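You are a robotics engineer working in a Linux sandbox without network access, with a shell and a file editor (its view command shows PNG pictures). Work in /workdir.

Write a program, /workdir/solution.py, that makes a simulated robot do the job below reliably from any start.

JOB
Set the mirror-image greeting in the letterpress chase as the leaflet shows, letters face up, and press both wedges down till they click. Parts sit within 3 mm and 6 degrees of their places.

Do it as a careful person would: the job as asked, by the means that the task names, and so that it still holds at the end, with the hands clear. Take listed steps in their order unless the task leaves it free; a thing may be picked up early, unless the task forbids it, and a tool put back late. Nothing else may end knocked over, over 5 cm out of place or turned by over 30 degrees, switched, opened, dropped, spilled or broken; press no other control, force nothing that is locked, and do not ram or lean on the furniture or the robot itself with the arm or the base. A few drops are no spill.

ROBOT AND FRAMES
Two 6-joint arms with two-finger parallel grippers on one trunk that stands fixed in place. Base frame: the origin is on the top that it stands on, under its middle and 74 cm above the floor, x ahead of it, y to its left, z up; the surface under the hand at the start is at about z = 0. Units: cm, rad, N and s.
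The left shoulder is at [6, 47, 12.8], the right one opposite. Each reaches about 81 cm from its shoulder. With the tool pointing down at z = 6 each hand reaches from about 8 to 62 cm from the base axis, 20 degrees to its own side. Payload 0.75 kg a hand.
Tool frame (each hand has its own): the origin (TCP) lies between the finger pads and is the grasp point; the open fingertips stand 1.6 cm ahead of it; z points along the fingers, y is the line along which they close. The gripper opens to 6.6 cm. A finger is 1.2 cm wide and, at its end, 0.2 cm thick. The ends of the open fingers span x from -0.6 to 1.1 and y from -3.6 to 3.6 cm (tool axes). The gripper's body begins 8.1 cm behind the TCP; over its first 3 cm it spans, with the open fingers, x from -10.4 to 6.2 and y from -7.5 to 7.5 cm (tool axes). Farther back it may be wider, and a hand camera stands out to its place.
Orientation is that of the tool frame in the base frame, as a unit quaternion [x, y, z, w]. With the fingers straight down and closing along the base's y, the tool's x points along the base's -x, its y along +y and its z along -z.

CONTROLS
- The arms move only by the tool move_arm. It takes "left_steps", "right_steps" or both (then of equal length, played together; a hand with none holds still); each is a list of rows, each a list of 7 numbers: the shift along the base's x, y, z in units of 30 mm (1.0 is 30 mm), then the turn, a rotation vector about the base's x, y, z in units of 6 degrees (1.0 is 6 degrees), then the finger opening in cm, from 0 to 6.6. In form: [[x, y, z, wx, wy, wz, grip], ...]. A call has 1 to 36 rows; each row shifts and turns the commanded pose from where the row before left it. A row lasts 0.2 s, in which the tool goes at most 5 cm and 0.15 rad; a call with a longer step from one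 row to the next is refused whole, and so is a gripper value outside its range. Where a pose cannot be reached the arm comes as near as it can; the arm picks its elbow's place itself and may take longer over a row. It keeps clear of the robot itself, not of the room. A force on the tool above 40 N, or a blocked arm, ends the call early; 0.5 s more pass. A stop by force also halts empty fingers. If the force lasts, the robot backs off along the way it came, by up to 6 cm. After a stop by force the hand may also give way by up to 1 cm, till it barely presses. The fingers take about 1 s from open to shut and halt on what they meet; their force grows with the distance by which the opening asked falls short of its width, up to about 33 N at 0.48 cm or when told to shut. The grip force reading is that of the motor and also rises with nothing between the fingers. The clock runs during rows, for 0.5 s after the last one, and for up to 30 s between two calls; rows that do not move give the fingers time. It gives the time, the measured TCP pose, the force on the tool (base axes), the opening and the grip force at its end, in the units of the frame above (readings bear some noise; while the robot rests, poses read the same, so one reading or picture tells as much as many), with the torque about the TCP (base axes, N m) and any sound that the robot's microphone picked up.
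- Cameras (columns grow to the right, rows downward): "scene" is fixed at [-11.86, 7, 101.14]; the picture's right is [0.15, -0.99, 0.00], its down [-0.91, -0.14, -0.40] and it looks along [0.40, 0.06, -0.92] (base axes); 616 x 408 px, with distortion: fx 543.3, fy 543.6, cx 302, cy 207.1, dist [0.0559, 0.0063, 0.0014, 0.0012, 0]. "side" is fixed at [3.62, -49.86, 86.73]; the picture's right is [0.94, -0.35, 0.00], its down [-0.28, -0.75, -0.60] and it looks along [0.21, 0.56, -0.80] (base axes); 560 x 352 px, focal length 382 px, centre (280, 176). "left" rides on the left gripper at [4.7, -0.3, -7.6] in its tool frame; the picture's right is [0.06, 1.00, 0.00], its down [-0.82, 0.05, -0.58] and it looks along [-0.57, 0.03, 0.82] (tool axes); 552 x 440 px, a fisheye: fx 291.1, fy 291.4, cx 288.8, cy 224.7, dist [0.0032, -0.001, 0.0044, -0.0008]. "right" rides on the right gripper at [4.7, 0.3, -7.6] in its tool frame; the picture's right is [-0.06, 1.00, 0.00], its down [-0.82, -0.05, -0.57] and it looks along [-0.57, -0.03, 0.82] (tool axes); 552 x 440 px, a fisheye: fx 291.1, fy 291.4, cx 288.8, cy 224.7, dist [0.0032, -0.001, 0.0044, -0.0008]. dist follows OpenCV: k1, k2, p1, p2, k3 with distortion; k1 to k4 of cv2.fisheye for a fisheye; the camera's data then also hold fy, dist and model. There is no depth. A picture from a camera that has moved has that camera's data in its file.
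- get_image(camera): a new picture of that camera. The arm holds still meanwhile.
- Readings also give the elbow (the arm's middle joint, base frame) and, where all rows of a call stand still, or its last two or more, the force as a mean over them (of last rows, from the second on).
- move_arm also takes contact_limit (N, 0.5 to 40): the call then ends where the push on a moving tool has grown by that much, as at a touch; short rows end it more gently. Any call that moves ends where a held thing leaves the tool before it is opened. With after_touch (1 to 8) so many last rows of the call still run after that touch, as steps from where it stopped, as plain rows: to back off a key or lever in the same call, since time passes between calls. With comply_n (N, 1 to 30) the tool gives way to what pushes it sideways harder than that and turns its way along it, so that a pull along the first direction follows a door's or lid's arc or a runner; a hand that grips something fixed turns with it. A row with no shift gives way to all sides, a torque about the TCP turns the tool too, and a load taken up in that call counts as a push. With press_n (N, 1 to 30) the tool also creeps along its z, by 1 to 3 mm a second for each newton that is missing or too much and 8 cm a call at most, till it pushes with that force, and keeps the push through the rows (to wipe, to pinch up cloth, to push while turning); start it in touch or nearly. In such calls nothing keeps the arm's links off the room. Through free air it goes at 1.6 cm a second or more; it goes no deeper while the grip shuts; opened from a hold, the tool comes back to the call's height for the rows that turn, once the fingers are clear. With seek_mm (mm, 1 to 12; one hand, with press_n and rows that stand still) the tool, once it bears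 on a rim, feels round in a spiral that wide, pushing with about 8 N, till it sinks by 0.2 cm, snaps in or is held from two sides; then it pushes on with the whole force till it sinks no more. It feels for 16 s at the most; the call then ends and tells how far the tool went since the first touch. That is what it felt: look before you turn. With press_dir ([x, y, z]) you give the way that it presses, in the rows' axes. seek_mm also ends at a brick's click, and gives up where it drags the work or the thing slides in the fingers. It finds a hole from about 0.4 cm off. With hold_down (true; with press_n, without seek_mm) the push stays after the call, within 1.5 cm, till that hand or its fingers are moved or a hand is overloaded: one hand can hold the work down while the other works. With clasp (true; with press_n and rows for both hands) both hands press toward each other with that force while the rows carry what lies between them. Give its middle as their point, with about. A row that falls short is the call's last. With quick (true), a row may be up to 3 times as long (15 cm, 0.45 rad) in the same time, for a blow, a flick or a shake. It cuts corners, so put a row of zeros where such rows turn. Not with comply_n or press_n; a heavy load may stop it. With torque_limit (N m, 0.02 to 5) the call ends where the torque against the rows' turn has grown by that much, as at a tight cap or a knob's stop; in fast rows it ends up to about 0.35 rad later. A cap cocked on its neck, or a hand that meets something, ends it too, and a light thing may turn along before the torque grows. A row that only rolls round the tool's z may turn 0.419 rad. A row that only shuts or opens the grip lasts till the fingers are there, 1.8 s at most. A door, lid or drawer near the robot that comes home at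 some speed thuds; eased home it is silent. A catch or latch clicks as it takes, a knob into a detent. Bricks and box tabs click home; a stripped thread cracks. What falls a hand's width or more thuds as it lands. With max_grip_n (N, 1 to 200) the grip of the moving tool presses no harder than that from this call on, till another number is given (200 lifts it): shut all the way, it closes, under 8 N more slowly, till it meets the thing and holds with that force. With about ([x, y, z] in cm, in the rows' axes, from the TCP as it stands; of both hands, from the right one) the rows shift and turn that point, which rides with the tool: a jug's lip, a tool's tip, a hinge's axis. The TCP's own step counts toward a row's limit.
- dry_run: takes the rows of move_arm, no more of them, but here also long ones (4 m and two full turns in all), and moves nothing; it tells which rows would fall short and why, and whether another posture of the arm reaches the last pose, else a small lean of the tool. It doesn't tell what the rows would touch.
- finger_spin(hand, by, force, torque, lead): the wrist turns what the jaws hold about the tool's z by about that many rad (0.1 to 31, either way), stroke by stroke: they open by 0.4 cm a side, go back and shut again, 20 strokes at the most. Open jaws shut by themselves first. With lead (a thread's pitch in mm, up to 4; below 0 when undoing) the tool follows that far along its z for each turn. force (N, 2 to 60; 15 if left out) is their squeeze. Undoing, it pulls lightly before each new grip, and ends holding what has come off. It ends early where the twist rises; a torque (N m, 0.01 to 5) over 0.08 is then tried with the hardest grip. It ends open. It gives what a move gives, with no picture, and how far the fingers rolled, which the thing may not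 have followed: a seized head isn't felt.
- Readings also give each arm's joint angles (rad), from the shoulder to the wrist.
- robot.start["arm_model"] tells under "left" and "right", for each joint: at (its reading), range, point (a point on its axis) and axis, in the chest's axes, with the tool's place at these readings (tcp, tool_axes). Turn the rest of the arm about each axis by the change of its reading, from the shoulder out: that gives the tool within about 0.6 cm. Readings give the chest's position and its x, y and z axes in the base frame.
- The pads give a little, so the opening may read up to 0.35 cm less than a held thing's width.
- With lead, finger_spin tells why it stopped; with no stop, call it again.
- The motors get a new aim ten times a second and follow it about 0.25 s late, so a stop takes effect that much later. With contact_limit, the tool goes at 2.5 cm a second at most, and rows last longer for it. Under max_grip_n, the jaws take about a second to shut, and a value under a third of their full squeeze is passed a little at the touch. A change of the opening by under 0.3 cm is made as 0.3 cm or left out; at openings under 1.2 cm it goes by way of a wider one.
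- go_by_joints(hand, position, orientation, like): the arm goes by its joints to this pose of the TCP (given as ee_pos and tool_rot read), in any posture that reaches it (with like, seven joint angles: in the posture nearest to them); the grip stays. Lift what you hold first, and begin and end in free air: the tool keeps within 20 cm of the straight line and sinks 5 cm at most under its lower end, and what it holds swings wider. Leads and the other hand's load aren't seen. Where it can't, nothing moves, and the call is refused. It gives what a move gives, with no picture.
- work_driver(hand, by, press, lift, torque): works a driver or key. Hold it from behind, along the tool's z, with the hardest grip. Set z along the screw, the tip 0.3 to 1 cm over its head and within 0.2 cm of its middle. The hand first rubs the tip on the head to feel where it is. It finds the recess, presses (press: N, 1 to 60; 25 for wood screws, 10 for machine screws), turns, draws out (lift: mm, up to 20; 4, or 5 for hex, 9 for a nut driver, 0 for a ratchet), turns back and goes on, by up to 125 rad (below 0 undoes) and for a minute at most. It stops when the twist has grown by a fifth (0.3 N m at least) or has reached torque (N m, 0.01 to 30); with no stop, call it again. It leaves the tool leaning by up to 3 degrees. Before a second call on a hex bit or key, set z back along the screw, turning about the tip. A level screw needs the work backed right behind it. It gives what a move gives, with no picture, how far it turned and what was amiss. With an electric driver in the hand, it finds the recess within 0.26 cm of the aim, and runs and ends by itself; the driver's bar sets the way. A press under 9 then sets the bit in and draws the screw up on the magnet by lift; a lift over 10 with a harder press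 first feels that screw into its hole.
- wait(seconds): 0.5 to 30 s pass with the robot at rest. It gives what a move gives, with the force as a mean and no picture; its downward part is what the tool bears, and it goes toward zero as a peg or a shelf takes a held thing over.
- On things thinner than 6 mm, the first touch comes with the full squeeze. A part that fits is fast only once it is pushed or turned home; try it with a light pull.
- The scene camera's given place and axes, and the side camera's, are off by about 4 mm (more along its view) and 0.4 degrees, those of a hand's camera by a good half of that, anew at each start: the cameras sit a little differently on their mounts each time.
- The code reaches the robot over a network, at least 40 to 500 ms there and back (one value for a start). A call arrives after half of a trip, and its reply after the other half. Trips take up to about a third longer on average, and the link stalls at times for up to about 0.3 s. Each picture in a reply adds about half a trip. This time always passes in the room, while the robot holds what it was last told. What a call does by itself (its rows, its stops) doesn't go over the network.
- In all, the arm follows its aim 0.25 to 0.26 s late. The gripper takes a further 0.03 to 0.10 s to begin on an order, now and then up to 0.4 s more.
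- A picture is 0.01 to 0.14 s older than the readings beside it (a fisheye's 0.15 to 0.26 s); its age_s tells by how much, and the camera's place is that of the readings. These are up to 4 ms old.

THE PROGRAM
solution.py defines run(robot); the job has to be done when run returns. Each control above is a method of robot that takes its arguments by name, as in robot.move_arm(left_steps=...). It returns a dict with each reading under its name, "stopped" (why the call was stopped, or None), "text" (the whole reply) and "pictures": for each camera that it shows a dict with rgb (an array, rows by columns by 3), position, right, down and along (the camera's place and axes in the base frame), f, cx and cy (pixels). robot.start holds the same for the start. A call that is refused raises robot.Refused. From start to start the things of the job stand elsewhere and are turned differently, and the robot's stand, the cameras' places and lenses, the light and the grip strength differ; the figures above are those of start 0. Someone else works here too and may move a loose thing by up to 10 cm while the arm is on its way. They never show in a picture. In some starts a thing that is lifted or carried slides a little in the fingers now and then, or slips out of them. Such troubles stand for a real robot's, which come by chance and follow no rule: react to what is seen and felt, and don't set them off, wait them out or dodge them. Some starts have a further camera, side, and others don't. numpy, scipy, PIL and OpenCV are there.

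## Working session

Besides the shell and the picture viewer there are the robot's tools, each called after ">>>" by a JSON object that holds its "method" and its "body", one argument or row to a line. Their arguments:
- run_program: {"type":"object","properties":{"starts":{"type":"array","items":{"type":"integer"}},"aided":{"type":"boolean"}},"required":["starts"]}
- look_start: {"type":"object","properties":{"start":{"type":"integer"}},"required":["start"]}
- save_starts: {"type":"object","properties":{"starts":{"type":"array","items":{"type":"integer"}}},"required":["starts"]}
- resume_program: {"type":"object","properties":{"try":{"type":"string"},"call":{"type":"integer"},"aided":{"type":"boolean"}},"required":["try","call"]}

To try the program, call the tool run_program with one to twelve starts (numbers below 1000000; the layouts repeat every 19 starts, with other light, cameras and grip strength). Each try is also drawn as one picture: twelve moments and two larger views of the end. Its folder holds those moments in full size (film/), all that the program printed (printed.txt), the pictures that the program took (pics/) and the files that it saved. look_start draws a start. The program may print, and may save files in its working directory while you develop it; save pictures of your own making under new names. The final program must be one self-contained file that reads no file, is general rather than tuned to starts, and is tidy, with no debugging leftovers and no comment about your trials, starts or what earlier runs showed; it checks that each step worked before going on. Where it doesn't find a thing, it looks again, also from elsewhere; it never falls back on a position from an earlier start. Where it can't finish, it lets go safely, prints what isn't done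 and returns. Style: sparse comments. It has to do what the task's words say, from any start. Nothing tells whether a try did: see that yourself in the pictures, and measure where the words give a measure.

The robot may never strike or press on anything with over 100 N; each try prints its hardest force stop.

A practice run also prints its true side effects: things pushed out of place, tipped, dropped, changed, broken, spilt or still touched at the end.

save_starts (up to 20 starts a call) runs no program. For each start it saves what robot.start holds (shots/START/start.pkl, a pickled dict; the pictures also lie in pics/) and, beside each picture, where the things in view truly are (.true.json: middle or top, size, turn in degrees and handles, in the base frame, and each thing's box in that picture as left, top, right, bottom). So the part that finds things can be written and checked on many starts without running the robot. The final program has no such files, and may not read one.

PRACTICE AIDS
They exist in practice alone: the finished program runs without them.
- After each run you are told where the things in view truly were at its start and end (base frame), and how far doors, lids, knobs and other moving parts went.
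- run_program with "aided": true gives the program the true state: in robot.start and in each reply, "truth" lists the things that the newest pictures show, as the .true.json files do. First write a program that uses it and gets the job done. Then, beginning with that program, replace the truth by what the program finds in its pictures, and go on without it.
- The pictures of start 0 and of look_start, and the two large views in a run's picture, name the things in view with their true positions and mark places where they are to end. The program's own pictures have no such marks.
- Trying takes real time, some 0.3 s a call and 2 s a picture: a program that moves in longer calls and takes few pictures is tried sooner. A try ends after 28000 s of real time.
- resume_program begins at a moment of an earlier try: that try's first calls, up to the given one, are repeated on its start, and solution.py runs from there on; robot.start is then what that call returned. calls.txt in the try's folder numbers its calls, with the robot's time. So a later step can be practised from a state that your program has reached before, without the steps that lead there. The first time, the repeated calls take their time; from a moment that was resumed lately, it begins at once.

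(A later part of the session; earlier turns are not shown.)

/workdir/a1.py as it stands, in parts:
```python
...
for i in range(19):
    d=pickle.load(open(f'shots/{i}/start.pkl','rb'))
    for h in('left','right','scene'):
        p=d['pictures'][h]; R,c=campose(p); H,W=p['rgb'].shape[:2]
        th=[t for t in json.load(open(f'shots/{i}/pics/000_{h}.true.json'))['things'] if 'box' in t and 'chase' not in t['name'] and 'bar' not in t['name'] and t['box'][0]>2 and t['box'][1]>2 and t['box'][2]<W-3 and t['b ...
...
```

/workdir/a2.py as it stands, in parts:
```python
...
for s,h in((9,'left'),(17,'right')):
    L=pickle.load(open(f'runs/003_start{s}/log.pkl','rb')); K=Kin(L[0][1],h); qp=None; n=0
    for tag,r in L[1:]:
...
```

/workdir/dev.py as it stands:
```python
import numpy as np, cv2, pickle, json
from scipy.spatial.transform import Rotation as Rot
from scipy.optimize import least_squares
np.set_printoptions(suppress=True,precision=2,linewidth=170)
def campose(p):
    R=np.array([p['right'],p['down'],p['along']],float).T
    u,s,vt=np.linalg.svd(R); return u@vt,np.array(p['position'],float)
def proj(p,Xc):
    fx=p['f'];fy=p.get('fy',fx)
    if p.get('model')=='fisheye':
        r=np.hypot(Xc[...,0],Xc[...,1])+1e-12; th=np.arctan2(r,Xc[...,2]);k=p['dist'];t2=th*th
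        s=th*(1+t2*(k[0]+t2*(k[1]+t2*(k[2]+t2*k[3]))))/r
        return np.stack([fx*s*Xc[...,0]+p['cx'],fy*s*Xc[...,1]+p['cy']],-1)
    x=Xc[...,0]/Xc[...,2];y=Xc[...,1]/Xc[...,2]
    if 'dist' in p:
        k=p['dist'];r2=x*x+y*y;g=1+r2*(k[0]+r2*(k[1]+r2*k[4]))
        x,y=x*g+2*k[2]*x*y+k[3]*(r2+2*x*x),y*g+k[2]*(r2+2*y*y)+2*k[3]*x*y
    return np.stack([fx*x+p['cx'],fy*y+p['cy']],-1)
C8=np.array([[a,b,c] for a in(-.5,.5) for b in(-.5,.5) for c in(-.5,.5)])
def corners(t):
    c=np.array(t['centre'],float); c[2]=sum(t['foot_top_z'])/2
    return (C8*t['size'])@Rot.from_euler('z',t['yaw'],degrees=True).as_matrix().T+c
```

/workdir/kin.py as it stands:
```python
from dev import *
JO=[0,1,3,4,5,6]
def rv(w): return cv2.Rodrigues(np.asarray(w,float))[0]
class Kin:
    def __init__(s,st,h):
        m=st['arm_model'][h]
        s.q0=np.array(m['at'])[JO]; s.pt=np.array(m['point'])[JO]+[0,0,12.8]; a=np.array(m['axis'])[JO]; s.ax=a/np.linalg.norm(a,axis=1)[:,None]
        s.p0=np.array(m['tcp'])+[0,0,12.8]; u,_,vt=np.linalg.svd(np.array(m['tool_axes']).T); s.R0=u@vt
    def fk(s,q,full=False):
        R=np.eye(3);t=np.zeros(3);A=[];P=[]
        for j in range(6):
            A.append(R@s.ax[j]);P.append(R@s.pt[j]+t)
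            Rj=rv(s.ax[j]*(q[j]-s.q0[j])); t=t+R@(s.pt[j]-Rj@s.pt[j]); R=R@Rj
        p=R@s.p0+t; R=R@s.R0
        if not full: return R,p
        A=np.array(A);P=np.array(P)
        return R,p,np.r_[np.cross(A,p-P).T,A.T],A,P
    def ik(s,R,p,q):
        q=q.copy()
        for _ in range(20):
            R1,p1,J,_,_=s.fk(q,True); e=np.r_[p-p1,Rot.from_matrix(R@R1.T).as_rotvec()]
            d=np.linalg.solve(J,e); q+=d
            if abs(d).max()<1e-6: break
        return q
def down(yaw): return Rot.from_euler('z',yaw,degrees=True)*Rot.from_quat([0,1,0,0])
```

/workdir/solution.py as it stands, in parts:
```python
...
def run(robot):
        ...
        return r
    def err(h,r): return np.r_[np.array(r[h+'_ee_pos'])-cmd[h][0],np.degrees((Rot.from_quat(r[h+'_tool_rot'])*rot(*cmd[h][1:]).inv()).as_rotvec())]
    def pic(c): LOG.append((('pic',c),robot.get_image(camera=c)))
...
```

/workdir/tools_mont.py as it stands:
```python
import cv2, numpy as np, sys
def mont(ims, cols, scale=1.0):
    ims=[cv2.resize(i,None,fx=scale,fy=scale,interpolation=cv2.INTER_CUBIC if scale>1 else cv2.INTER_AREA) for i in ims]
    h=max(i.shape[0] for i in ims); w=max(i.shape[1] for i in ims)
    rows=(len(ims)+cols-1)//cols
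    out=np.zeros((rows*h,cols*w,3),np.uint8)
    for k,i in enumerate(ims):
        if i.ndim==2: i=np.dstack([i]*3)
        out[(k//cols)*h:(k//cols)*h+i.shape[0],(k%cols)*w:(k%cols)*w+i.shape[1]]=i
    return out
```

```bash
cd /workdir; cat > vis0.py <<'E'
from kin import *
import itertools
from scipy import ndimage
WIDTHS=dict(k=2.7,n=2.5,a=2.4,h=2.6,t=2.0,heart=2.7,u=2.2,o=2.1,y=2.2,flower=2.9)
def short(n): return n.replace('type letter ','').replace(' block','').replace('letterpress ','').replace(' ornament','').replace(' spacing ','').replace(' locking ','')
def rz(a): return rv([0,0,a])
def sample(img,uv):
    s=uv.shape[:-1]; u=uv.reshape(-1,2).astype(np.float32); n=len(u); m=-n%1000
    u=np.r_[u,np.zeros((m,2),np.float32)].reshape(-1,1000,2)
    o=cv2.remap(img,u,None,cv2.INTER_LINEAR,borderMode=cv2.BORDER_REPLICATE)
    return o.reshape((-1,)+img.shape[2:])[:n].reshape(s+img.shape[2:])
def unproj(p,uv):
    x=(uv[...,0]-p['cx'])/p['f'];y=(uv[...,1]-p['cy'])/p.get('fy',p['f'])
    r=np.hypot(x,y)+1e-12;k=p.get('dist',np.zeros(5))
    if p.get('model')=='fisheye':
        th=r
        for _ in range(3): t2=th*th; th=r/(1+t2*(k[0]+t2*(k[1]+t2*(k[2]+t2*k[3]))))
        return np.stack([x/r*np.sin(th),y/r*np.sin(th),np.cos(th)],-1)
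    d=np.stack([x,y,np.ones_like(x)],-1)
    for _ in range(4): d[...,:2]+=(uv-proj(p,d))/p['f']
    return d/np.linalg.norm(d,axis=-1,keepdims=True)
def rectify(p,R,c,Ro,po,z,hx,hy,s):
    x,y=np.meshgrid(np.arange(-hx,hx,1/s)+.5/s,-(np.arange(-hy,hy,1/s)+.5/s))
    X=np.stack([x,y,np.full_like(x,z)],-1)@Ro.T+po
    return sample(p['rgb'],proj(p,(X-c)@R))
def pics(run):
    L=pickle.load(open(run+'/log.pkl','rb')); last=L[0][1]; T={}
    for tag,r in L:
        if tag[0]=='pic':
            yield tag[1],r['pictures'][tag[1]],last,r['truth'],L[0][1]
        else: last=r
E
cat > a3.py <<'E'
from vis0 import *
from tools_mont import mont
ims=[]
for h,p,r,tr,st in pics('runs/003_start0'):
    if h=='right' and len(ims)<8:
        im=p['rgb'].copy(); R,c=campose(p)
        for t in tr:
            for u in proj(p,(corners(t)-c)@R): cv2.circle(im,tuple(np.round(u).astype(int)),2,(0,255,0),-1)
        cv2.putText(im,str(r[h+'_grip_width']),(5,20),0,.6,(255,255,0)); ims.append(im[...,::-1])
cv2.imwrite('tmp/a.png',mont(ims,4,.8))
E
python3 a3.py
```

```text
(no output)
```

View /workdir/tmp/a.png

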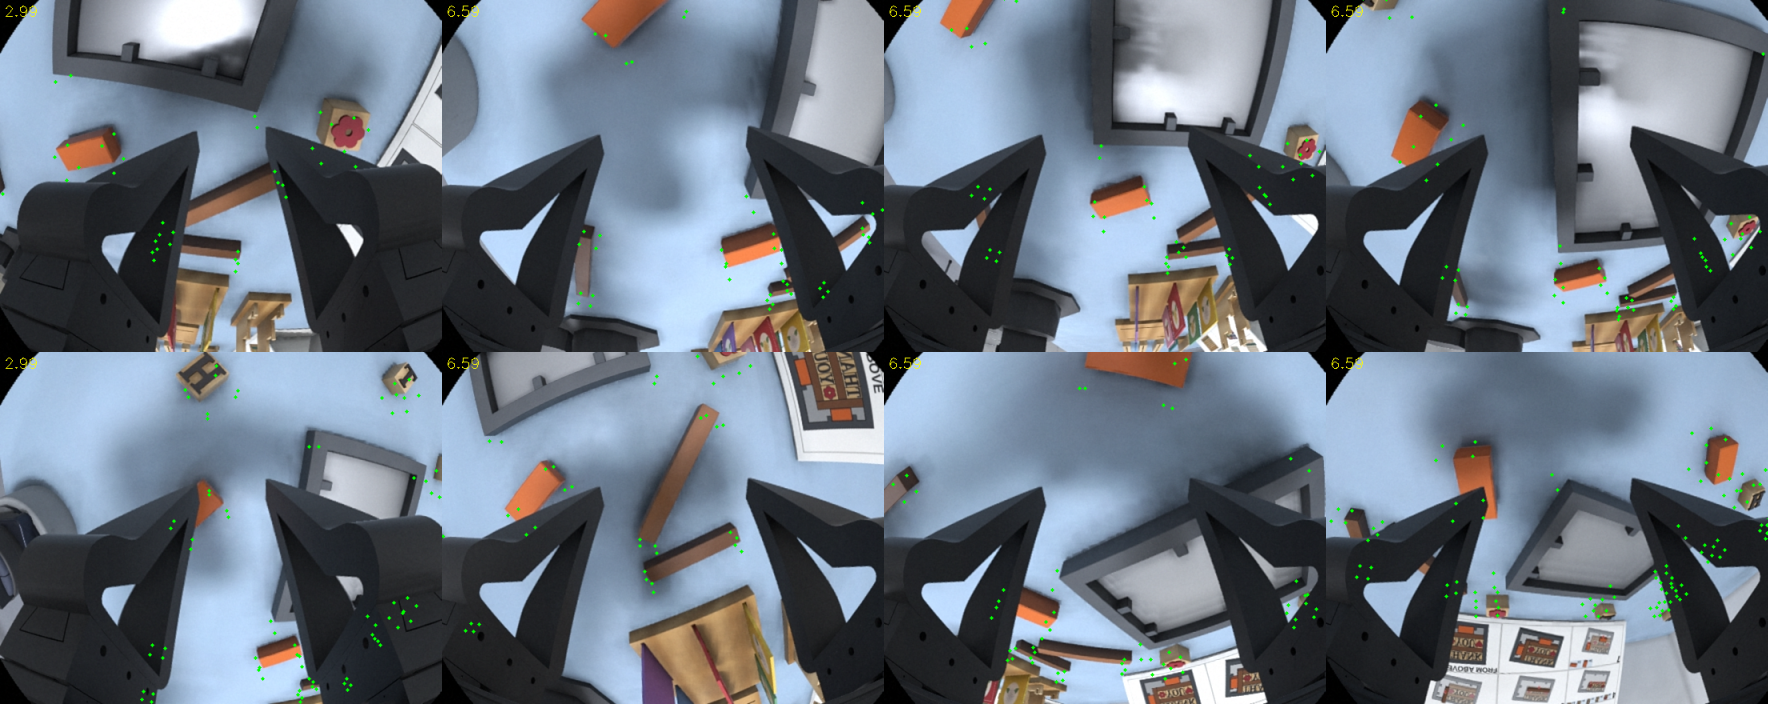

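```bash
cd /workdir; cat > a4.py <<'E'
from vis0 import *
from tools_mont import mont
D=[]
for i in range(19):
    d=pickle.load(open(f'shots/{i}/start.pkl','rb'))
    for h in('left','right'): D.append(((i,h),d['pictures'][h],d[h+'_grip_width'],d))
for s in(0,9,12,17):
    for h,p,r,tr,st in pics(f'runs/003_start{s}'):
        if h!='scene' and r[h+'_grip_width']<6: D.append(((s,h),p,r[h+'_grip_width'],r))
# nominal mount
for h in('left','right'):
    o=[]
    for k,p,w,r in D:
        if k[1]==h:
            Rt=Rot.from_quat(r[h+'_tool_rot']).as_matrix(); R,c=campose(p); o.append(np.r_[Rt.T@(c-r[h+'_ee_pos']),Rot.from_matrix(Rt.T@R).as_rotvec()])
    o=np.array(o); print(h,np.round(np.median(o,0),4).tolist(),o.std(0).round(4).tolist())
print(sorted({(k,w) for k,p,w,r in D if w<6}))
pickle.dump([(k,p,w) for k,p,w,r in D],open('tmp/fing.pkl','wb'))
sel=[(k,p,w) for k,p,w,r in D if k==(0,'left')]
sel=list({w:(k,p,w) for k,p,w in sel}.values())
cv2.imwrite('tmp/a.png',mont([cv2.putText((255*(p['rgb'][100:,:,::-1]/255)**.5).astype(np.uint8),str(w),(5,20),0,.6,(255,255,0)) for k,p,w in sel],3,1.1))
E
python3 a4.py
```

```text
left [4.7028, -0.2869, -7.597, -0.4904, -0.4617, 1.4598] [0.0373, 0.032, 0.0181, 0.0013, 0.0013, 0.0011]
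right [4.6814, 0.2764, -7.6175, -0.4691, -0.4979, 1.5745] [0.0585, 0.061, 0.0173, 0.0013, 0.0012, 0.0011]
[((0, 'left'), 0.0), ((0, 'left'), 1.58), ((0, 'left'), 2.99), ((0, 'left'), 4.5), ((0, 'right'), 1.55), ((0, 'right'), 2.99), ((0, 'right'), 4.5), ((9, 'left'), 0.0), ((9, 'left'), 4.51), ((9, 'right'), 1.6), ((9, 'right'), 1.65), ((9, 'right'), 2.97), ((9, 'right'), 4.45), ((12, 'left'), 0.0), ((12, 'left'), 1.57), ((12, 'left'), 3.0), ((12, 'left'), 4.5), ((12, 'right'), 0.0), ((12, 'right'), 1.62), ((12, 'right'), 3.0), ((12, 'right'), 4.5), ((17, 'left'), 0.0), ((17, 'left'), 1.62), ((17, 'left'), 1.63), ((17, 'left'), 3.04), ((17, 'left'), 4.49), ((17, 'right'), 0.0), ((17, 'right'), 1.54), ((17, 'right'), 2.95), ((17, 'right'), 4.46), ((17, 'right'), 4.5)]
```

View /workdir/tmp/a.png

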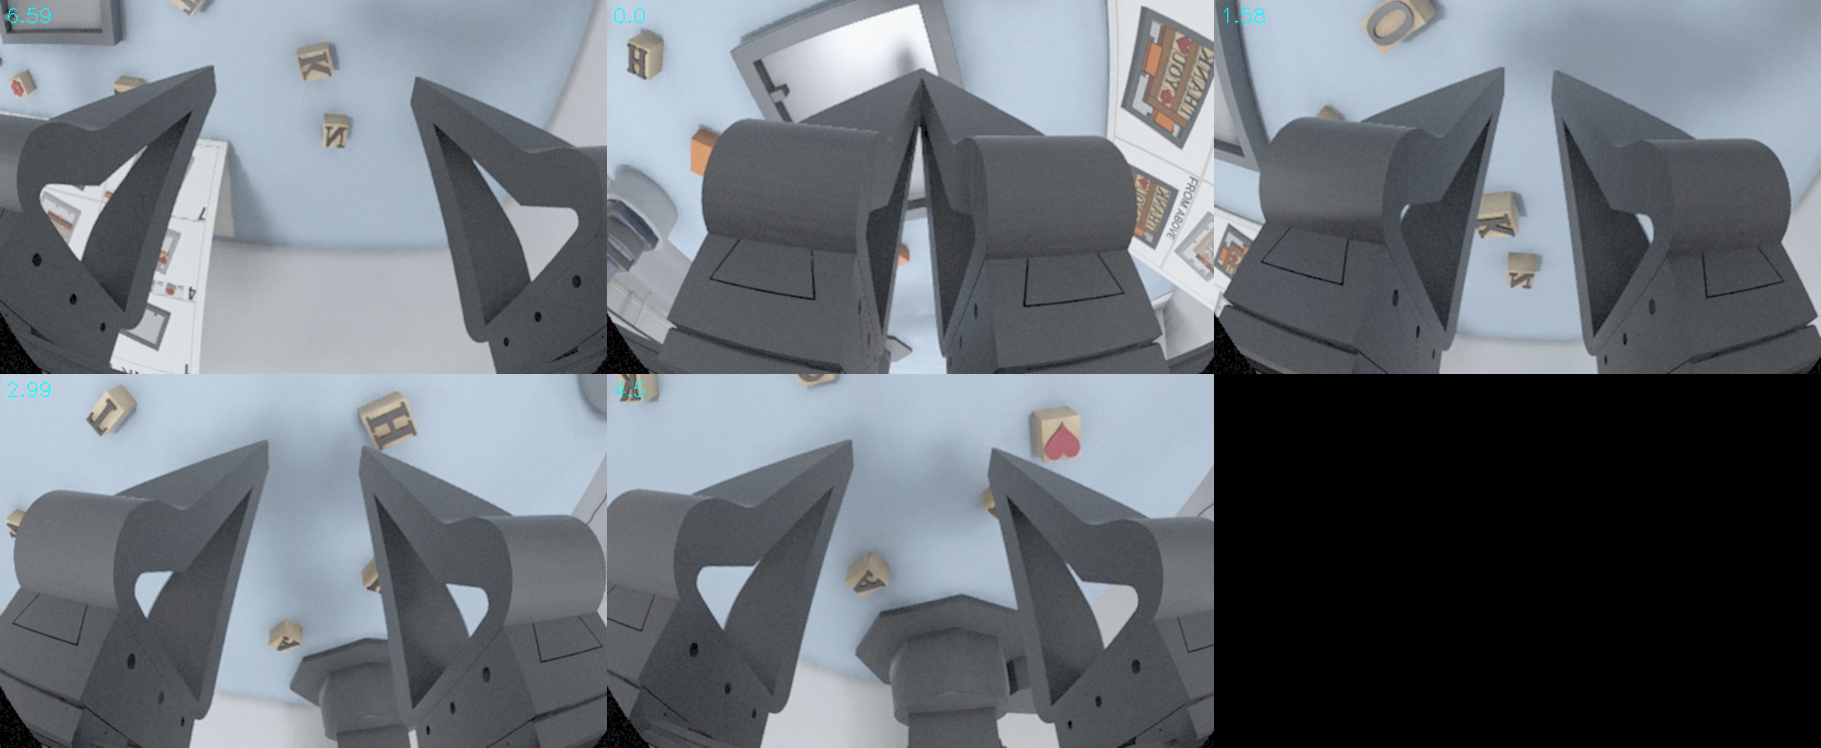

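```bash
cd /workdir; cat > a5.py <<'E'
from vis0 import *
from tools_mont import mont
D=pickle.load(open('tmp/fing.pkl','rb'))
MT={'left':(np.array([4.70,-0.29,-7.6]),rv([-0.4904,-0.4617,1.4598])),'right':(np.array([4.70,0.29,-7.6]),rv([-0.4691,-0.4979,1.5745]))}
p=D[0][1]
obs={'A':[(-1,6.59,193.6,160),(1,6.59,379,170),(1,0,286.4,162.7)],'B':[(-1,6.59,195.5,183.6),(1,6.59,373.6,192.7)],'C':[(-1,6.59,127,389),(1,6.59,425.5,398),(-1,0,254.5,409)],'D':[(-1,6.59,54.5,207),(1,6.59,500,230),(-1,0,175.5,212)],
 'E':[(-1,6.59,35,211),(-1,2.99,128,219),(-1,4.5,85,214),(1,2.99,440,238),(1,4.5,483,238)]}
c,R=MT['left'];G=[]
for k,o in obs.items():
    f=lambda x:np.r_[np.concatenate([proj(p,(np.array([x[0],s*(x[1]+w/2),x[2]])-c)@R)-[u,v] for s,w,u,v in o]),x[1]*(k=='B')*50]
    s=least_squares(f,[0,0,0]); print(k,s.x,s.fun); G.append(s.x)
G=np.array(G[:4]); keys=sorted({d[0] for d in D}); M=np.zeros((len(keys),6))
def pts(G,w):
    o=[];t=[]
    for s in(-1,1):
        for a,b,n,lo,hi,sg in((0,1,8,.2,.8,1),(1,2,14,.04,.7,1),(3,0,14,.3,.95,1)):
            u=np.linspace(lo,hi,n)[:,None]; X=G[a]+u*(G[b]-G[a]); X=(X+[0,w/2,0])*[1,s,1]; o.append(X); t.append(np.tile((G[b]-G[a])*[1,s,1]*s*sg,(n,1)))
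    return np.concatenate(o),np.concatenate(t)
def pr(k,p,X,m):
    c,R=MT[k[1]]; return proj(p,(X-c-m[:3])@(rv(m[3:])@R))
for it,Lr in enumerate((9,7,4,3,3)):
    A=[]
    for k,p,w in D:
        X,T=pts(G,w); m=M[keys.index(k)]; uv=pr(k,p,X,m); t=pr(k,p,X+T*.01,m)-uv; t/=np.linalg.norm(t,axis=1,keepdims=True); n=np.c_[-t[:,1],t[:,0]]
        s=np.arange(-Lr,Lr+.1,.25); g=cv2.GaussianBlur(p['rgb'].astype(np.float32).mean(2),(0,0),.7)
        P=sample(g,uv[:,None]+s[:,None]*n[:,None]); d=P[:,4:]-P[:,:-4]; j=d.argmax(1); ok=(d.max(1)>12)&(j>0)&(j<d.shape[1]-1)
        if w<.5: ok&=np.tile(np.arange(36)>=22,2)
        A.append((uv+s[j+2][:,None]*n,n,ok))
    def f(x):
        G=x[:12].reshape(4,3); M=x[12:].reshape(-1,6)
        o=[(((pr(k,p,pts(G,w)[0],M[keys.index(k)])-q)*n).sum(1)*ok) for (k,p,w),(q,n,ok) in zip(D,A)]
        return np.r_[np.concatenate(o),(M/[.2,.2,.2,.004,.004,.004]).ravel()*.5,(G[2,2]+5)*10,(G[3,2]+4)*10,(G[0,1]-G[1,1])*1,M.mean(0)*[300,300,300,1e4,1e4,1e4]]
    s=least_squares(f,np.r_[G.ravel(),M.ravel()],loss='soft_l1',f_scale=.5,max_nfev=5)
    G=s.x[:12].reshape(4,3);M=s.x[12:].reshape(-1,6); r=s.fun[:72*len(D)]; print(Lr,np.median(abs(r[r!=0])),(r!=0).mean())
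print(G.round(3).tolist()); print(M.std(0).round(4).tolist()); print(abs(M).max(0))
pickle.dump((G,dict(zip(keys,M))),open('tmp/mount.pkl','wb'))
E
time python3 a5.py
```

```text
A [ 0.91 -0.12  1.34] [ 3.69  0.01  3.14  0.18  0.59  0.2  -0.  ]
B [-0.18  0.01  1.69] [3.63 0.07 3.13 0.28 0.3 ]
C [-2.59  0.71 -5.14] [ 4.65  0.88  4.44  0.52 -0.52 -1.04  0.  ]
D [ 1.29  2.6  -2.48] [ 9.21  0.79  8.66 -0.21 -0.88  0.18  0.  ]
E [ 2.57  0.76 -4.62] [10.38  3.67  7.18  0.37  7.43  3.16 15.64 -3.13  9.5  -1.47  0.  ]
9 3.2500000000000013 0.7272286821705426
7 2.999999999999983 0.6455103359173127
4 1.7499999999999987 0.38436692506459946
3 1.2500000000000009 0.26469638242894056
3 1.2500000000000009 0.26469638242894056
[[0.914, -0.122, 1.342], [-0.179, 0.006, 1.692], [-2.589, 0.715, -5.139], [1.29, 2.601, -2.477]]
[0.0, 0.0, 0.0, 0.0, 0.0, 0.0]
[0. 0. 0. 0. 0. 0.]
real	0m16.702s
user	0m18.111s
sys	0m0.175s
```

```bash
cd /workdir; cat >> vis0.py <<'E'
def gn(f,x,nrob,sc=.5,its=3,eps=1e-5):
    x=np.array(x,float)
    for _ in range(its):
        r=f(x); J=np.array([(f(x+eps*e)-r)/eps for e in np.eye(len(x))]).T
        d=np.zeros(len(x))
        for k in range(8):
            w=np.ones(len(r)); w[:nrob]=1/(1+((r+J@d)[:nrob]/sc)**2) if k else 1/np.sqrt(1+(r[:nrob]/sc)**2)
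            H=J.T@(J*w[:,None]); d=-np.linalg.solve(H+1e-9*np.eye(len(x)),J.T@(w*r))
        x+=d
    return x,f(x),H
E
python3 - <<'E'
s=open('/workdir/a5.py').read()
s=s.replace("s=least_squares(f,np.r_[G.ravel(),M.ravel()],loss='soft_l1',f_scale=.5,max_nfev=5)","x,r,_=gn(f,np.r_[G.ravel(),M.ravel()],72*len(D),its=1,sc=max(.5,Lr/6))")
s=s.replace("G=s.x[:12].reshape(4,3);M=s.x[12:].reshape(-1,6); r=s.fun[:72*len(D)]","G=x[:12].reshape(4,3);M=x[12:].reshape(-1,6); r=r[:72*len(D)]")
s=s.replace("(G[3,2]+4)*10","(G[3,2]+2.5)*10")
open('/workdir/a5.py','w').write(s)
E
time python3 a5.py | tail -8
```

```text
9 0.25441147433043415 0.7432170542635659
7 0.214004661575165 0.8241279069767442
4 0.22718517858073706 0.8228359173126615
3 0.2338462934589085 0.8197674418604651
3 0.23062131823481816 0.8250968992248062
[[0.946, 0.004, 1.569], [-0.066, -0.015, 1.526], [-2.457, 0.655, -5.002], [1.769, 1.749, -2.5]]
[0.1949, 0.1431, 0.2622, 0.0031, 0.0016, 0.0032]
[0.34 0.38 0.62 0.01 0.   0.01]
real	0m16.818s
user	0m17.664s
sys	0m0.152s
```

```bash
cd /workdir; cat > vis1.py <<'E'
from vis0 import *
from scipy.spatial import ConvexHull
TABLE,FLOOR,IRON,FINGER,WOOD,BROWN,ORANGE,INK,RED=range(9)
MT={'left':(np.array([4.70,-0.29,-7.6]),rv([-0.4904,-0.4617,1.4598])),'right':(np.array([4.70,0.29,-7.6]),rv([-0.4691,-0.4979,1.5745]))}
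def box(lo,hi): return np.array(list(itertools.product(*zip(lo,hi))),float)
BOXE=[(a,b) for a in range(8) for b in range(a) if bin(a^b).count('1')==1]
def solid(v,mat):
    eq=ConvexHull(v).equations; eq=eq[np.unique(eq.round(4)+0.,axis=0,return_index=True)[1]]; c=v.mean(0)
    return eq,mat,c,np.linalg.norm(v-c,axis=1).max()
def along(edges,step):
    P=[];T=[]
    for a,b in edges:
        a=np.array(a,float);b=np.array(b,float);l=np.linalg.norm(b-a);n=max(1,round(l/step))
        P.append(a+((np.arange(n)+.5)/n)[:,None]*(b-a));T.append(np.tile((b-a)/l,(n,1)))
    return np.concatenate(P),np.concatenate(T)
class Body:
    def __init__(s,name,solids,edges,step=.4):
        s.name=name;s.solids=solids;s.pts,s.tan=along(edges,step) if edges else (np.zeros((0,3)),)*2;s.R=np.eye(3);s.p=np.zeros(3)
def part(name,size,mat):
    v=box([-size[0]/2,-size[1]/2,0],[size[0]/2,size[1]/2,size[2]]); b=Body(name,[solid(v,mat)],[(v[a],v[b]) for a,b in BOXE]); b.size=size; return b
def chase(X=9.6,Y=7.3,x=8.2,y=5.9,H=2.0,F=.3,lugs=[]):
    S=[solid(box(lo,hi),m) for lo,hi,m in[((-X,y,0),(X,Y,H),IRON),((-X,-Y,0),(X,-y,H),IRON),((-X,-y,0),(-x,y,H),IRON),((x,-y,0),(X,y,H),IRON),((-x,-y,0),(x,y,F),FLOOR)]]
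    E=[]
    for v in [box((-X,-Y,0),(X,Y,H)),box((-x,-y,F),(x,y,H))]+[box(*l) for l in lugs]: E+=[(v[a],v[b]) for a,b in BOXE]
    return Body('chase',S+[solid(box(*l),IRON) for l in lugs],E,.5)
FT=np.array([[.95,0,1.57],[-.07,0,1.55],[.95,.04,1.57],[-2.46,.655,-5],[2.25,.65,-5],[1.77,1.75,-2.5],[2.25,2.8,-5],[-2.46,2.8,-5]])
FK=box((-2.7,.7,-8.5),(2.8,14,-4.4))
def fingers(Rt,pt,w):
    b=Body('fingers',[solid((v+[0,w/2,0])*[1,s,1],FINGER) for v in(FT,FK) for s in(1,-1)],[]); b.R=Rt;b.p=pt; return b
def cast(bodies,c,d):
    depth=np.where(d[:,2]<-.02,-c[2]/np.minimum(d[:,2],-.02),1e3); face=np.zeros(len(d),int); mat=np.zeros(len(d),int); k=0
    for b in bodies:
        o=(c-b.p)@b.R
        for eq,m,mid,rad in b.solids:
            k+=1; v=b.R@(mid-o); l2=v@v
            i=np.flatnonzero(d@v>np.sqrt(l2-rad*rad)) if l2>rad*rad else np.arange(len(d))
            if not len(i): continue
            den=d[i]@(b.R@eq[:,:3].T); den[abs(den)<1e-9]=1e-9; t=-(eq[:,:3]@o+eq[:,3])/den
            tin=np.where(den<0,t,-1e9); t0=tin.max(1); hit=(t0<np.where(den>0,t,1e9).min(1))&(t0>0)&(t0<depth[i])
            j=i[hit]; depth[j]=t0[hit]; mat[j]=m; face[j]=k*16+tin.argmax(1)[hit]
    return depth,face,mat
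class View:
    def __init__(s,pic):
        s.pic=pic; s.R,s.c=campose(pic); s.rgb=pic['rgb'].astype(np.float32); s.h,s.w=s.rgb.shape[:2]
        px=s.rgb[:s.h*2//3:4,::4].reshape(-1,3)+1; px=px[px.mean(1)>50]; w=np.log(px[:,0]/px[:,2]); px=px[w<np.percentile(w,40)]
        s.table=np.median(px,0); s.img=s.rgb/s.table
        g=cv2.GaussianBlur(s.img,(0,0),.8)+.04; s.lum=g.mean(2)-.04; s.warm=np.log(g[...,0]/g[...,2])
    def project(s,X): return proj(s.pic,(X-s.c)@s.R)
    def rays(s,uv): return unproj(s.pic,uv)@s.R.T
    def inside(s,uv,m=4):
        ok=(uv[...,0]>m)&(uv[...,0]<s.w-1-m)&(uv[...,1]>m)&(uv[...,1]<s.h-1-m)
        return ok&(np.hypot(uv[...,0]-s.pic['cx'],uv[...,1]-s.pic['cy'])<(290-m if s.pic.get('model')=='fisheye' else 1e4))
def edges(v,bodies):
    own=np.concatenate([np.full(len(b.pts),i) for i,b in enumerate(bodies)]); P=np.concatenate([b.pts for b in bodies])
    X=np.concatenate([b.pts@b.R.T+b.p for b in bodies]); T=np.concatenate([b.tan@b.R.T for b in bodies])
    uv=v.project(X); dist=np.linalg.norm(X-v.c,axis=1); i=np.flatnonzero(v.inside(uv)&((X-v.c)@v.R[:,2]>0))
    i=i[cast(bodies,v.c,(X[i]-v.c)/dist[i,None])[0]>dist[i]-.08]
    own,P,X,T,uv=own[i],P[i],X[i],T[i],uv[i]
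    t=(v.project(X+T*.01)-uv)*100; l=np.linalg.norm(t,axis=1); n=np.c_[-t[:,1],t[:,0]]/l[:,None]
    _,face,mat=cast(bodies,v.c,v.rays((uv[:,None]+np.array([-4,-2.5,-.4,.4,2.5,4])[:,None]*n[:,None]).reshape(-1,2)))
    face=face.reshape(-1,6);mat=mat.reshape(-1,6)
    ok=(face[:,2]!=face[:,3])&(mat[:,1]==mat[:,2])&(mat[:,3]==mat[:,4])&(mat!=FINGER).all(1)
    clean=(face[:,1]==face[:,2])&(face[:,3]==face[:,4])
    return dict(own=own[ok],P=P[ok],uv=uv[ok],n=n[ok],a=mat[ok,2],b=mat[ok,3],clean=clean[ok],scale=l[ok])
def sig(x): return 1/(1+np.exp(-np.clip(x,-20,20)))
def likeness(mat,lum,warm):
    iswarm=sig((warm-.52)/.06); m=mat[:,None]
    return np.where(m>=WOOD,iswarm,(1-iswarm)*np.where(m==IRON,sig((.7-lum)/.08),sig((lum-.35)/.06)))
def match(v,e,reach):
    s=np.arange(-reach-3,reach+3.1,.5); n=e['n']; t=np.c_[n[:,1],-n[:,0]]
    uv=e['uv'][:,None]+s[:,None]*n[:,None]
    col=sum(sample(v.img,uv+k*t[:,None]) for k in(-2,-1,0,1,2))/5
    col=ndimage.gaussian_filter1d(col,1.2,axis=1,mode='nearest')
    g=np.linalg.norm(col[:,6:-4]-col[:,4:-6],axis=2)
    lum=col.mean(2); warm=np.log((col[...,0]+.04)/(col[...,2]+.04))
    fit=likeness(e['a'],lum,warm)[:,2:-10]*likeness(e['b'],lum,warm)[:,10:-2]
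    ratio=np.log((lum[:,10:-2]+.04)/(lum[:,2:-10]+.04))
    pol=((e['a']==IRON)&(e['b']<IRON))*1.-((e['b']==IRON)&(e['a']<IRON))
    fit=fit*np.where(pol[:,None]!=0,sig((ratio*pol[:,None]-.2)/.07),1)
    peak=(g[:,1:-1]>=g[:,:-2])&(g[:,1:-1]>g[:,2:]); ss=s[6:-6]
    score=peak*fit*np.minimum(g[:,1:-1]/.1,1)*np.exp(-.5*(ss/reach)**2)
    j=score.argmax(1); r=np.arange(len(j)); a,b,c=g[r,j],g[r,j+1],g[r,j+2]
    off=ss[j]+.25*(a-c)/np.minimum(a-2*b+c,-1e-6)*peak[r,j]
    return e['uv']+off[:,None]*n,(fit[r,j]*np.minimum(b/.1,1))*peak[r,j]
def sub(e,k): return {a:b[k] for a,b in e.items()}
GEO=dict(body=2.17,chase={})
def from_truth(tr):
    B=[]
    for t in tr:
        n=short(t['name'])
        b=chase(**GEO['chase']) if n=='chase' else part(n,t['size'][:2]+[GEO['body']] if n in WIDTHS else t['size'],WOOD if n in WIDTHS else BROWN if 'bar' in n else ORANGE)
        b.R=rz(np.radians(t['yaw'])); b.p=np.array(t['centre'][:2]+[t['foot_top_z'][0]]); B.append(b)
    return B
def draw(v,e,q=None,w=None,s=2):
    im=cv2.resize(v.pic['rgb'][...,::-1],None,fx=s,fy=s,interpolation=cv2.INTER_CUBIC)
    for i,u in enumerate(e['uv']):
        cv2.circle(im,tuple(np.round((u+.5)*s-.5).astype(int)),1,(0,255,0) if w is None or w[i]>.3 else (0,0,255),-1)
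    return im
def track(v,B,h,w,mount,reaches=(12,8,5,3,2)):
    c0,R0=MT[h]; cm=c0+mount[:3]; Rm=rv(mount[3:])@R0
    Rt=v.R@R0.T; pt=v.c-Rt@c0; F=fingers(Rt,pt,w)
    def put(x): F.R=rv(x[3:])@Rt; F.p=pt+x[:3]; v.R=F.R@Rm; v.c=F.p+F.R@cm
    x=np.zeros(6); put(x)
    # coarse
    X=np.array([b.p+[0,0,1.2]+b.R[:,0]*k for b in B if b.name!='chase' for k in((-3,0,3) if 'bar' in b.name else (0,))])
    Cb=[b for b in B if b.name=='chase']; nx=len(X)
    if Cb: X=np.r_[X,along([((a*8.9,-6.6,1.5),(a*8.9,6.6,1.5)) for a in(1,-1)]+[((-8.9,a*6.6,1.5),(8.9,a*6.6,1.5)) for a in(1,-1)],4)[0]@Cb[0].R.T+Cb[0].p]
    yy,xx=np.mgrid[:v.h:4,:v.w:4]; free=cv2.resize((cast([F],v.c,v.rays(np.c_[xx.ravel(),yy.ravel()].astype(float)))[2]!=FINGER).reshape(xx.shape).astype(np.float32),(v.w,v.h))
    yy,xx=np.mgrid[:v.h,:v.w]; free*=v.inside(np.dstack([xx,yy]))
    maps=[cv2.GaussianBlur((m-.4).astype(np.float32)*free,(0,0),5) for m in(v.warm>.52,(v.warm<.52)&(v.lum<.55))]
    best=(-1e9,)
    for a in itertools.product(np.arange(-9,9.1,1.5),np.arange(-9,9.1,1.5),np.arange(-6,6.1,2)):
        put(np.r_[0,0,0,np.radians(a)]); uv=v.project(X); sc=sample(maps[0],uv[:nx]).sum()+(sample(maps[1],uv[nx:]).sum()*.6 if Cb else 0)-np.dot(a,a)/200
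        if sc>best[0]: best=(sc,a)
    x[3:]=np.radians(best[1]); put(x)
    for reach in reaches:
        e=edges(v,B+[F]); e=sub(e,(e['a']!=e['b'])|(e['clean']&(reach<4))); q,wt=match(v,e,reach); k=wt>.3
        if k.sum()<30: return None
        X=np.array([B[o].R@P+B[o].p for o,P in zip(e['own'][k],e['P'][k])])
        def f(x): put(x); return np.r_[((v.project(X)-q[k])*e['n'][k]).sum(1),x/[1,1,1,.1,.1,.1]]
        x,r,H=gn(f,x,k.sum(),sc=max(.7,reach/4),its=2); put(x)
    return x,r[:-6],H,e,q,wt,F
E
cat > a6.py <<'E'
from vis1 import *
from tools_mont import mont
G,MO=pickle.load(open('tmp/mount.pkl','rb')); ims=[];out=[]
for s in(0,9,12,17):
  for h,p,r,tr,st in pics(f'runs/003_start{s}'):
    if h=='scene': continue
    v=View(p); B=from_truth(tr); o=track(v,B,h,r[h+'_grip_width'],MO[s,h])
    if o is None: continue
    x,res,H,e,q,wt,F=o; out.append((s,h,p,r,tr,x,res,H,(wt>.3).mean()))
    if s==0: print(h,x[:3],np.degrees(x[3:]),len(res),'%.2f %.2f'%(np.median(abs(res)),(wt>.3).mean()))
    if s==0 and (e['own']==0).sum()>200 and len(ims)<2: ims.append(draw(v,e,q,wt,1.6))
pickle.dump(out,open('tmp/track.pkl','wb'))
cv2.imwrite('tmp/a.png',mont(ims,2))
E
time python3 a6.py | awk 'NR%2'
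```

```text
left [-0.17  0.15  0.2 ] [-4.81 -1.32  0.78] 164 0.54 0.58
left [-0.29 -0.22  0.11] [-1.99 -2.07  0.53] 182 0.39 0.47
left [-0.09 -0.18  0.07] [-1.52 -2.66  0.26] 104 0.33 0.58
left [-0.34 -0.43  0.74] [-1.25 -1.19  0.29] 137 0.80 0.49
left [-0.45 -0.58  0.16] [-1.57 -1.94  0.51] 277 0.30 0.56
left [-0.24 -0.5   0.01] [-1.08 -1.68  0.5 ] 202 0.30 0.64
left [ 0.23 -1.01 -0.24] [3.25 0.26 0.49] 107 0.52 0.42
left [-0.44 -0.6   0.13] [-1.02 -2.04  0.7 ] 379 0.35 0.73
left [-0.37 -0.43  0.04] [-1.5  -1.96  0.66] 142 0.51 0.53
left [ 0.09 -0.65  0.37] [-0.85 -2.11  0.59] 196 0.49 0.55
left [-0.22 -0.43  0.13] [-1.24 -1.96  0.6 ] 122 0.38 0.51
right [ 0.38 -0.6  -0.08] [-3.04  0.38 -1.39] 240 0.31 0.66
right [ 0.45 -0.65 -0.09] [-3.18 -0.51 -0.95] 250 0.29 0.63
right [ 0.47 -0.65 -0.57] [-2.89 -0.81 -1.27] 211 0.42 0.63
right [ 0.54 -0.75 -0.22] [-2.71 -1.07 -0.95] 280 0.17 0.50
right [ 0.48 -0.62 -0.37] [-2.76 -0.86 -1.5 ] 403 0.21 0.65
right [ 0.46 -0.67 -0.4 ] [-2.86 -0.88 -1.41] 427 0.28 0.64
right [-0.01 -0.61 -0.4 ] [-1.27 -4.15 -1.62] 62 0.37 0.44
right [ 0.11 -0.9   0.18] [ 0.2  -1.95 -0.82] 204 0.63 0.49
right [ 0.36 -0.64 -0.4 ] [-2.98 -0.13 -1.65] 431 0.26 0.68
right [ 0.35 -0.59 -0.39] [-2.81 -0.47 -1.38] 333 0.18 0.58
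right [ 0.03 -0.93 -0.18] [-1.54 -3.82 -1.68] 257 0.62 0.70
real	0m25.741s
user	0m24.590s
sys	0m1.150s
```

View /workdir/tmp/a.png

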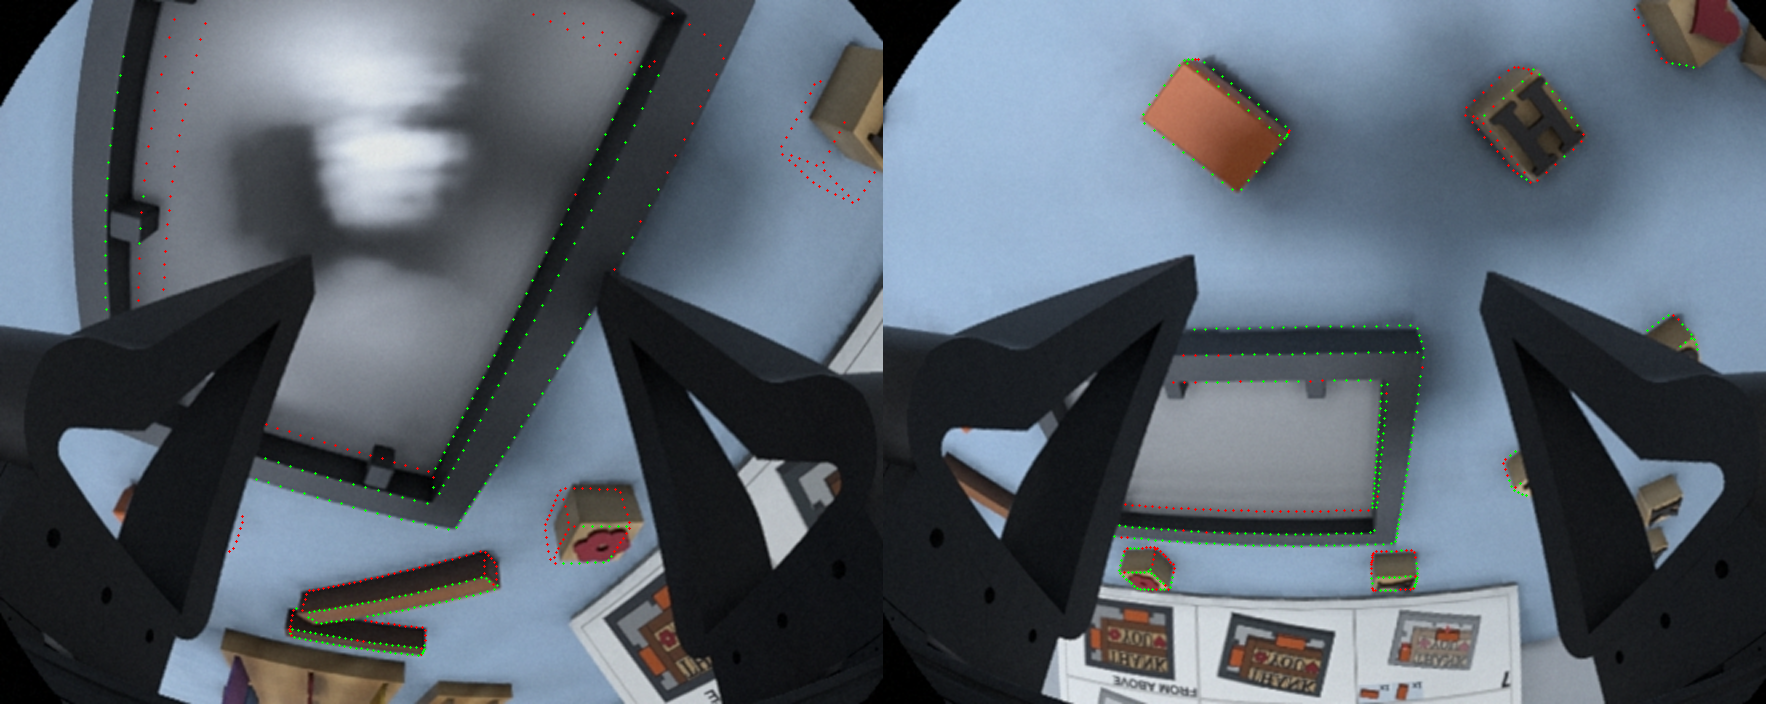

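```bash
cd /workdir; cat > a7.py <<'E'
from vis1 import *
import vis1
from tools_mont import mont
G,MO=pickle.load(open('tmp/mount.pkl','rb')); out=pickle.load(open('tmp/track.pkl','rb'))
res={}
for s in(0,9,12,17):
  st=pickle.load(open(f'shots/{s}/start.pkl','rb'))
  for h in('left','right'):
    K=Kin(st,h); O=[o for o in out if o[:2]==(s,h)]
    Js=[K.fk(np.array(o[3][h+'_joint angles'])[JO],True)[2] for o in O]
    f=lambda x:np.r_[np.concatenate([(J@x[:6]+np.r_[x[6:9],0,0,0]-o[5])/[.2,.2,.2,.01,.01,.01] for J,o in zip(Js,O)]),x[:6]/.05,x[6:]/.3]
    x,r,_=gn(f,np.zeros(9),6*len(O),sc=1); r=r[:6*len(O)].reshape(-1,6)
    print(s,h,np.degrees(x[:6]),x[6:],np.median(abs(r),0)*[.2,.2,.2,.57,.57,.57]); res[s,h]=x
pickle.dump(res,open('tmp/off.pkl','wb'))
E
python3 a7.py
```

```text
0 left [ 0.64 -0.06  0.17 -1.01 -2.21  1.47] [-0.52  0.13  0.1 ] [0.08 0.07 0.07 0.25 0.35 0.07]
0 right [ 0.36  0.75 -0.73 -1.9   2.42  2.04] [ 0.35 -0.03  0.08] [0.07 0.06 0.05 0.18 0.16 0.12]
9 left [-0.32 -0.12 -0.03  0.74  0.42 -1.53] [0.13 0.05 0.01] [0.07 0.1  0.04 0.26 0.57 0.11]
9 right [-1.59 -0.36 -0.2   4.2   1.72 -5.65] [ 0.37 -0.46 -0.14] [0.04 0.03 0.03 0.17 0.38 0.06]
12 left [ 0.31 -0.23  0.59 -0.25 -2.38 -3.66] [-0.43  0.05  0.12] [0.06 0.07 0.05 0.2  0.33 0.14]
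12 right [-0.58  0.04 -0.23  1.84  0.8  -3.06] [ 0.29 -0.1   0.06] [0.04 0.03 0.04 0.2  0.15 0.1 ]
17 left [-0.12  0.12 -0.45  0.06  1.43 -0.74] [ 0.2  -0.04 -0.01] [0.04 0.04 0.04 0.13 0.17 0.11]
17 right [-0.51 -0.24  0.36  1.08  0.97 -1.05] [ 0.41 -0.01  0.13] [0.07 0.06 0.05 0.18 0.14 0.06]
```

```bash
cd /workdir; cat > a8.py <<'E'
from vis1 import *
from tools_mont import mont
G,MO=pickle.load(open('tmp/mount.pkl','rb')); out=pickle.load(open('tmp/track.pkl','rb')); OFF=pickle.load(open('tmp/off.pkl','rb'))
acc=[]
for s,h,p,r,tr,x,res,H,fr in out:
    if fr<.55 or len(res)<300: continue
    v=View(p); c0,R0=MT[h]; m=MO[s,h]; Rt=v.R@R0.T; pt=v.c-Rt@c0; Rt=rv(x[3:])@Rt; pt=pt+x[:3]; R=Rt@rv(m[3:])@R0; c=pt+Rt@(c0+m[:3])
    B=from_truth(tr)
    if B[0].name!='chase': continue
    v.R,v.c=R,c
    xx,yy=np.meshgrid(np.arange(-10,10,.025)+.0125,-(np.arange(-8,8,.025)+.0125)); X=np.stack([xx,yy,xx*0+2],-1)@B[0].R.T+B[0].p
    uv=v.project(X); d=X[::4,::4]-c; d/=np.linalg.norm(d,axis=-1,keepdims=True)
    ok=cv2.resize((cast([fingers(Rt,pt,r[h+'_grip_width'])],c,d.reshape(-1,3))[2]!=FINGER).reshape(d.shape[:2]).astype(np.uint8),xx.shape[::-1])>0
    ok&=v.inside(uv)&(np.linalg.norm(X-c,axis=-1)<28)
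    im=sample(v.img,uv).mean(2); im[~ok]=np.nan; acc.append(im)
print(len(acc)); im=np.nanmedian(acc,0); im=np.dstack([(np.clip(np.nan_to_num(im),0,1)**.7*255).astype(np.uint8)]*3)
for k in range(-9,10): cv2.line(im,(400+k*40,0),(400+k*40,12),(0,0,255)); cv2.line(im,(400+k*40,490),(400+k*40,500),(0,0,255)); cv2.line(im,(660,320+k*40),(670,320+k*40),(0,0,255))
cv2.imwrite('tmp/a.png',im)
E
python3 a8.py 2>/dev/null
```

```text
63
```

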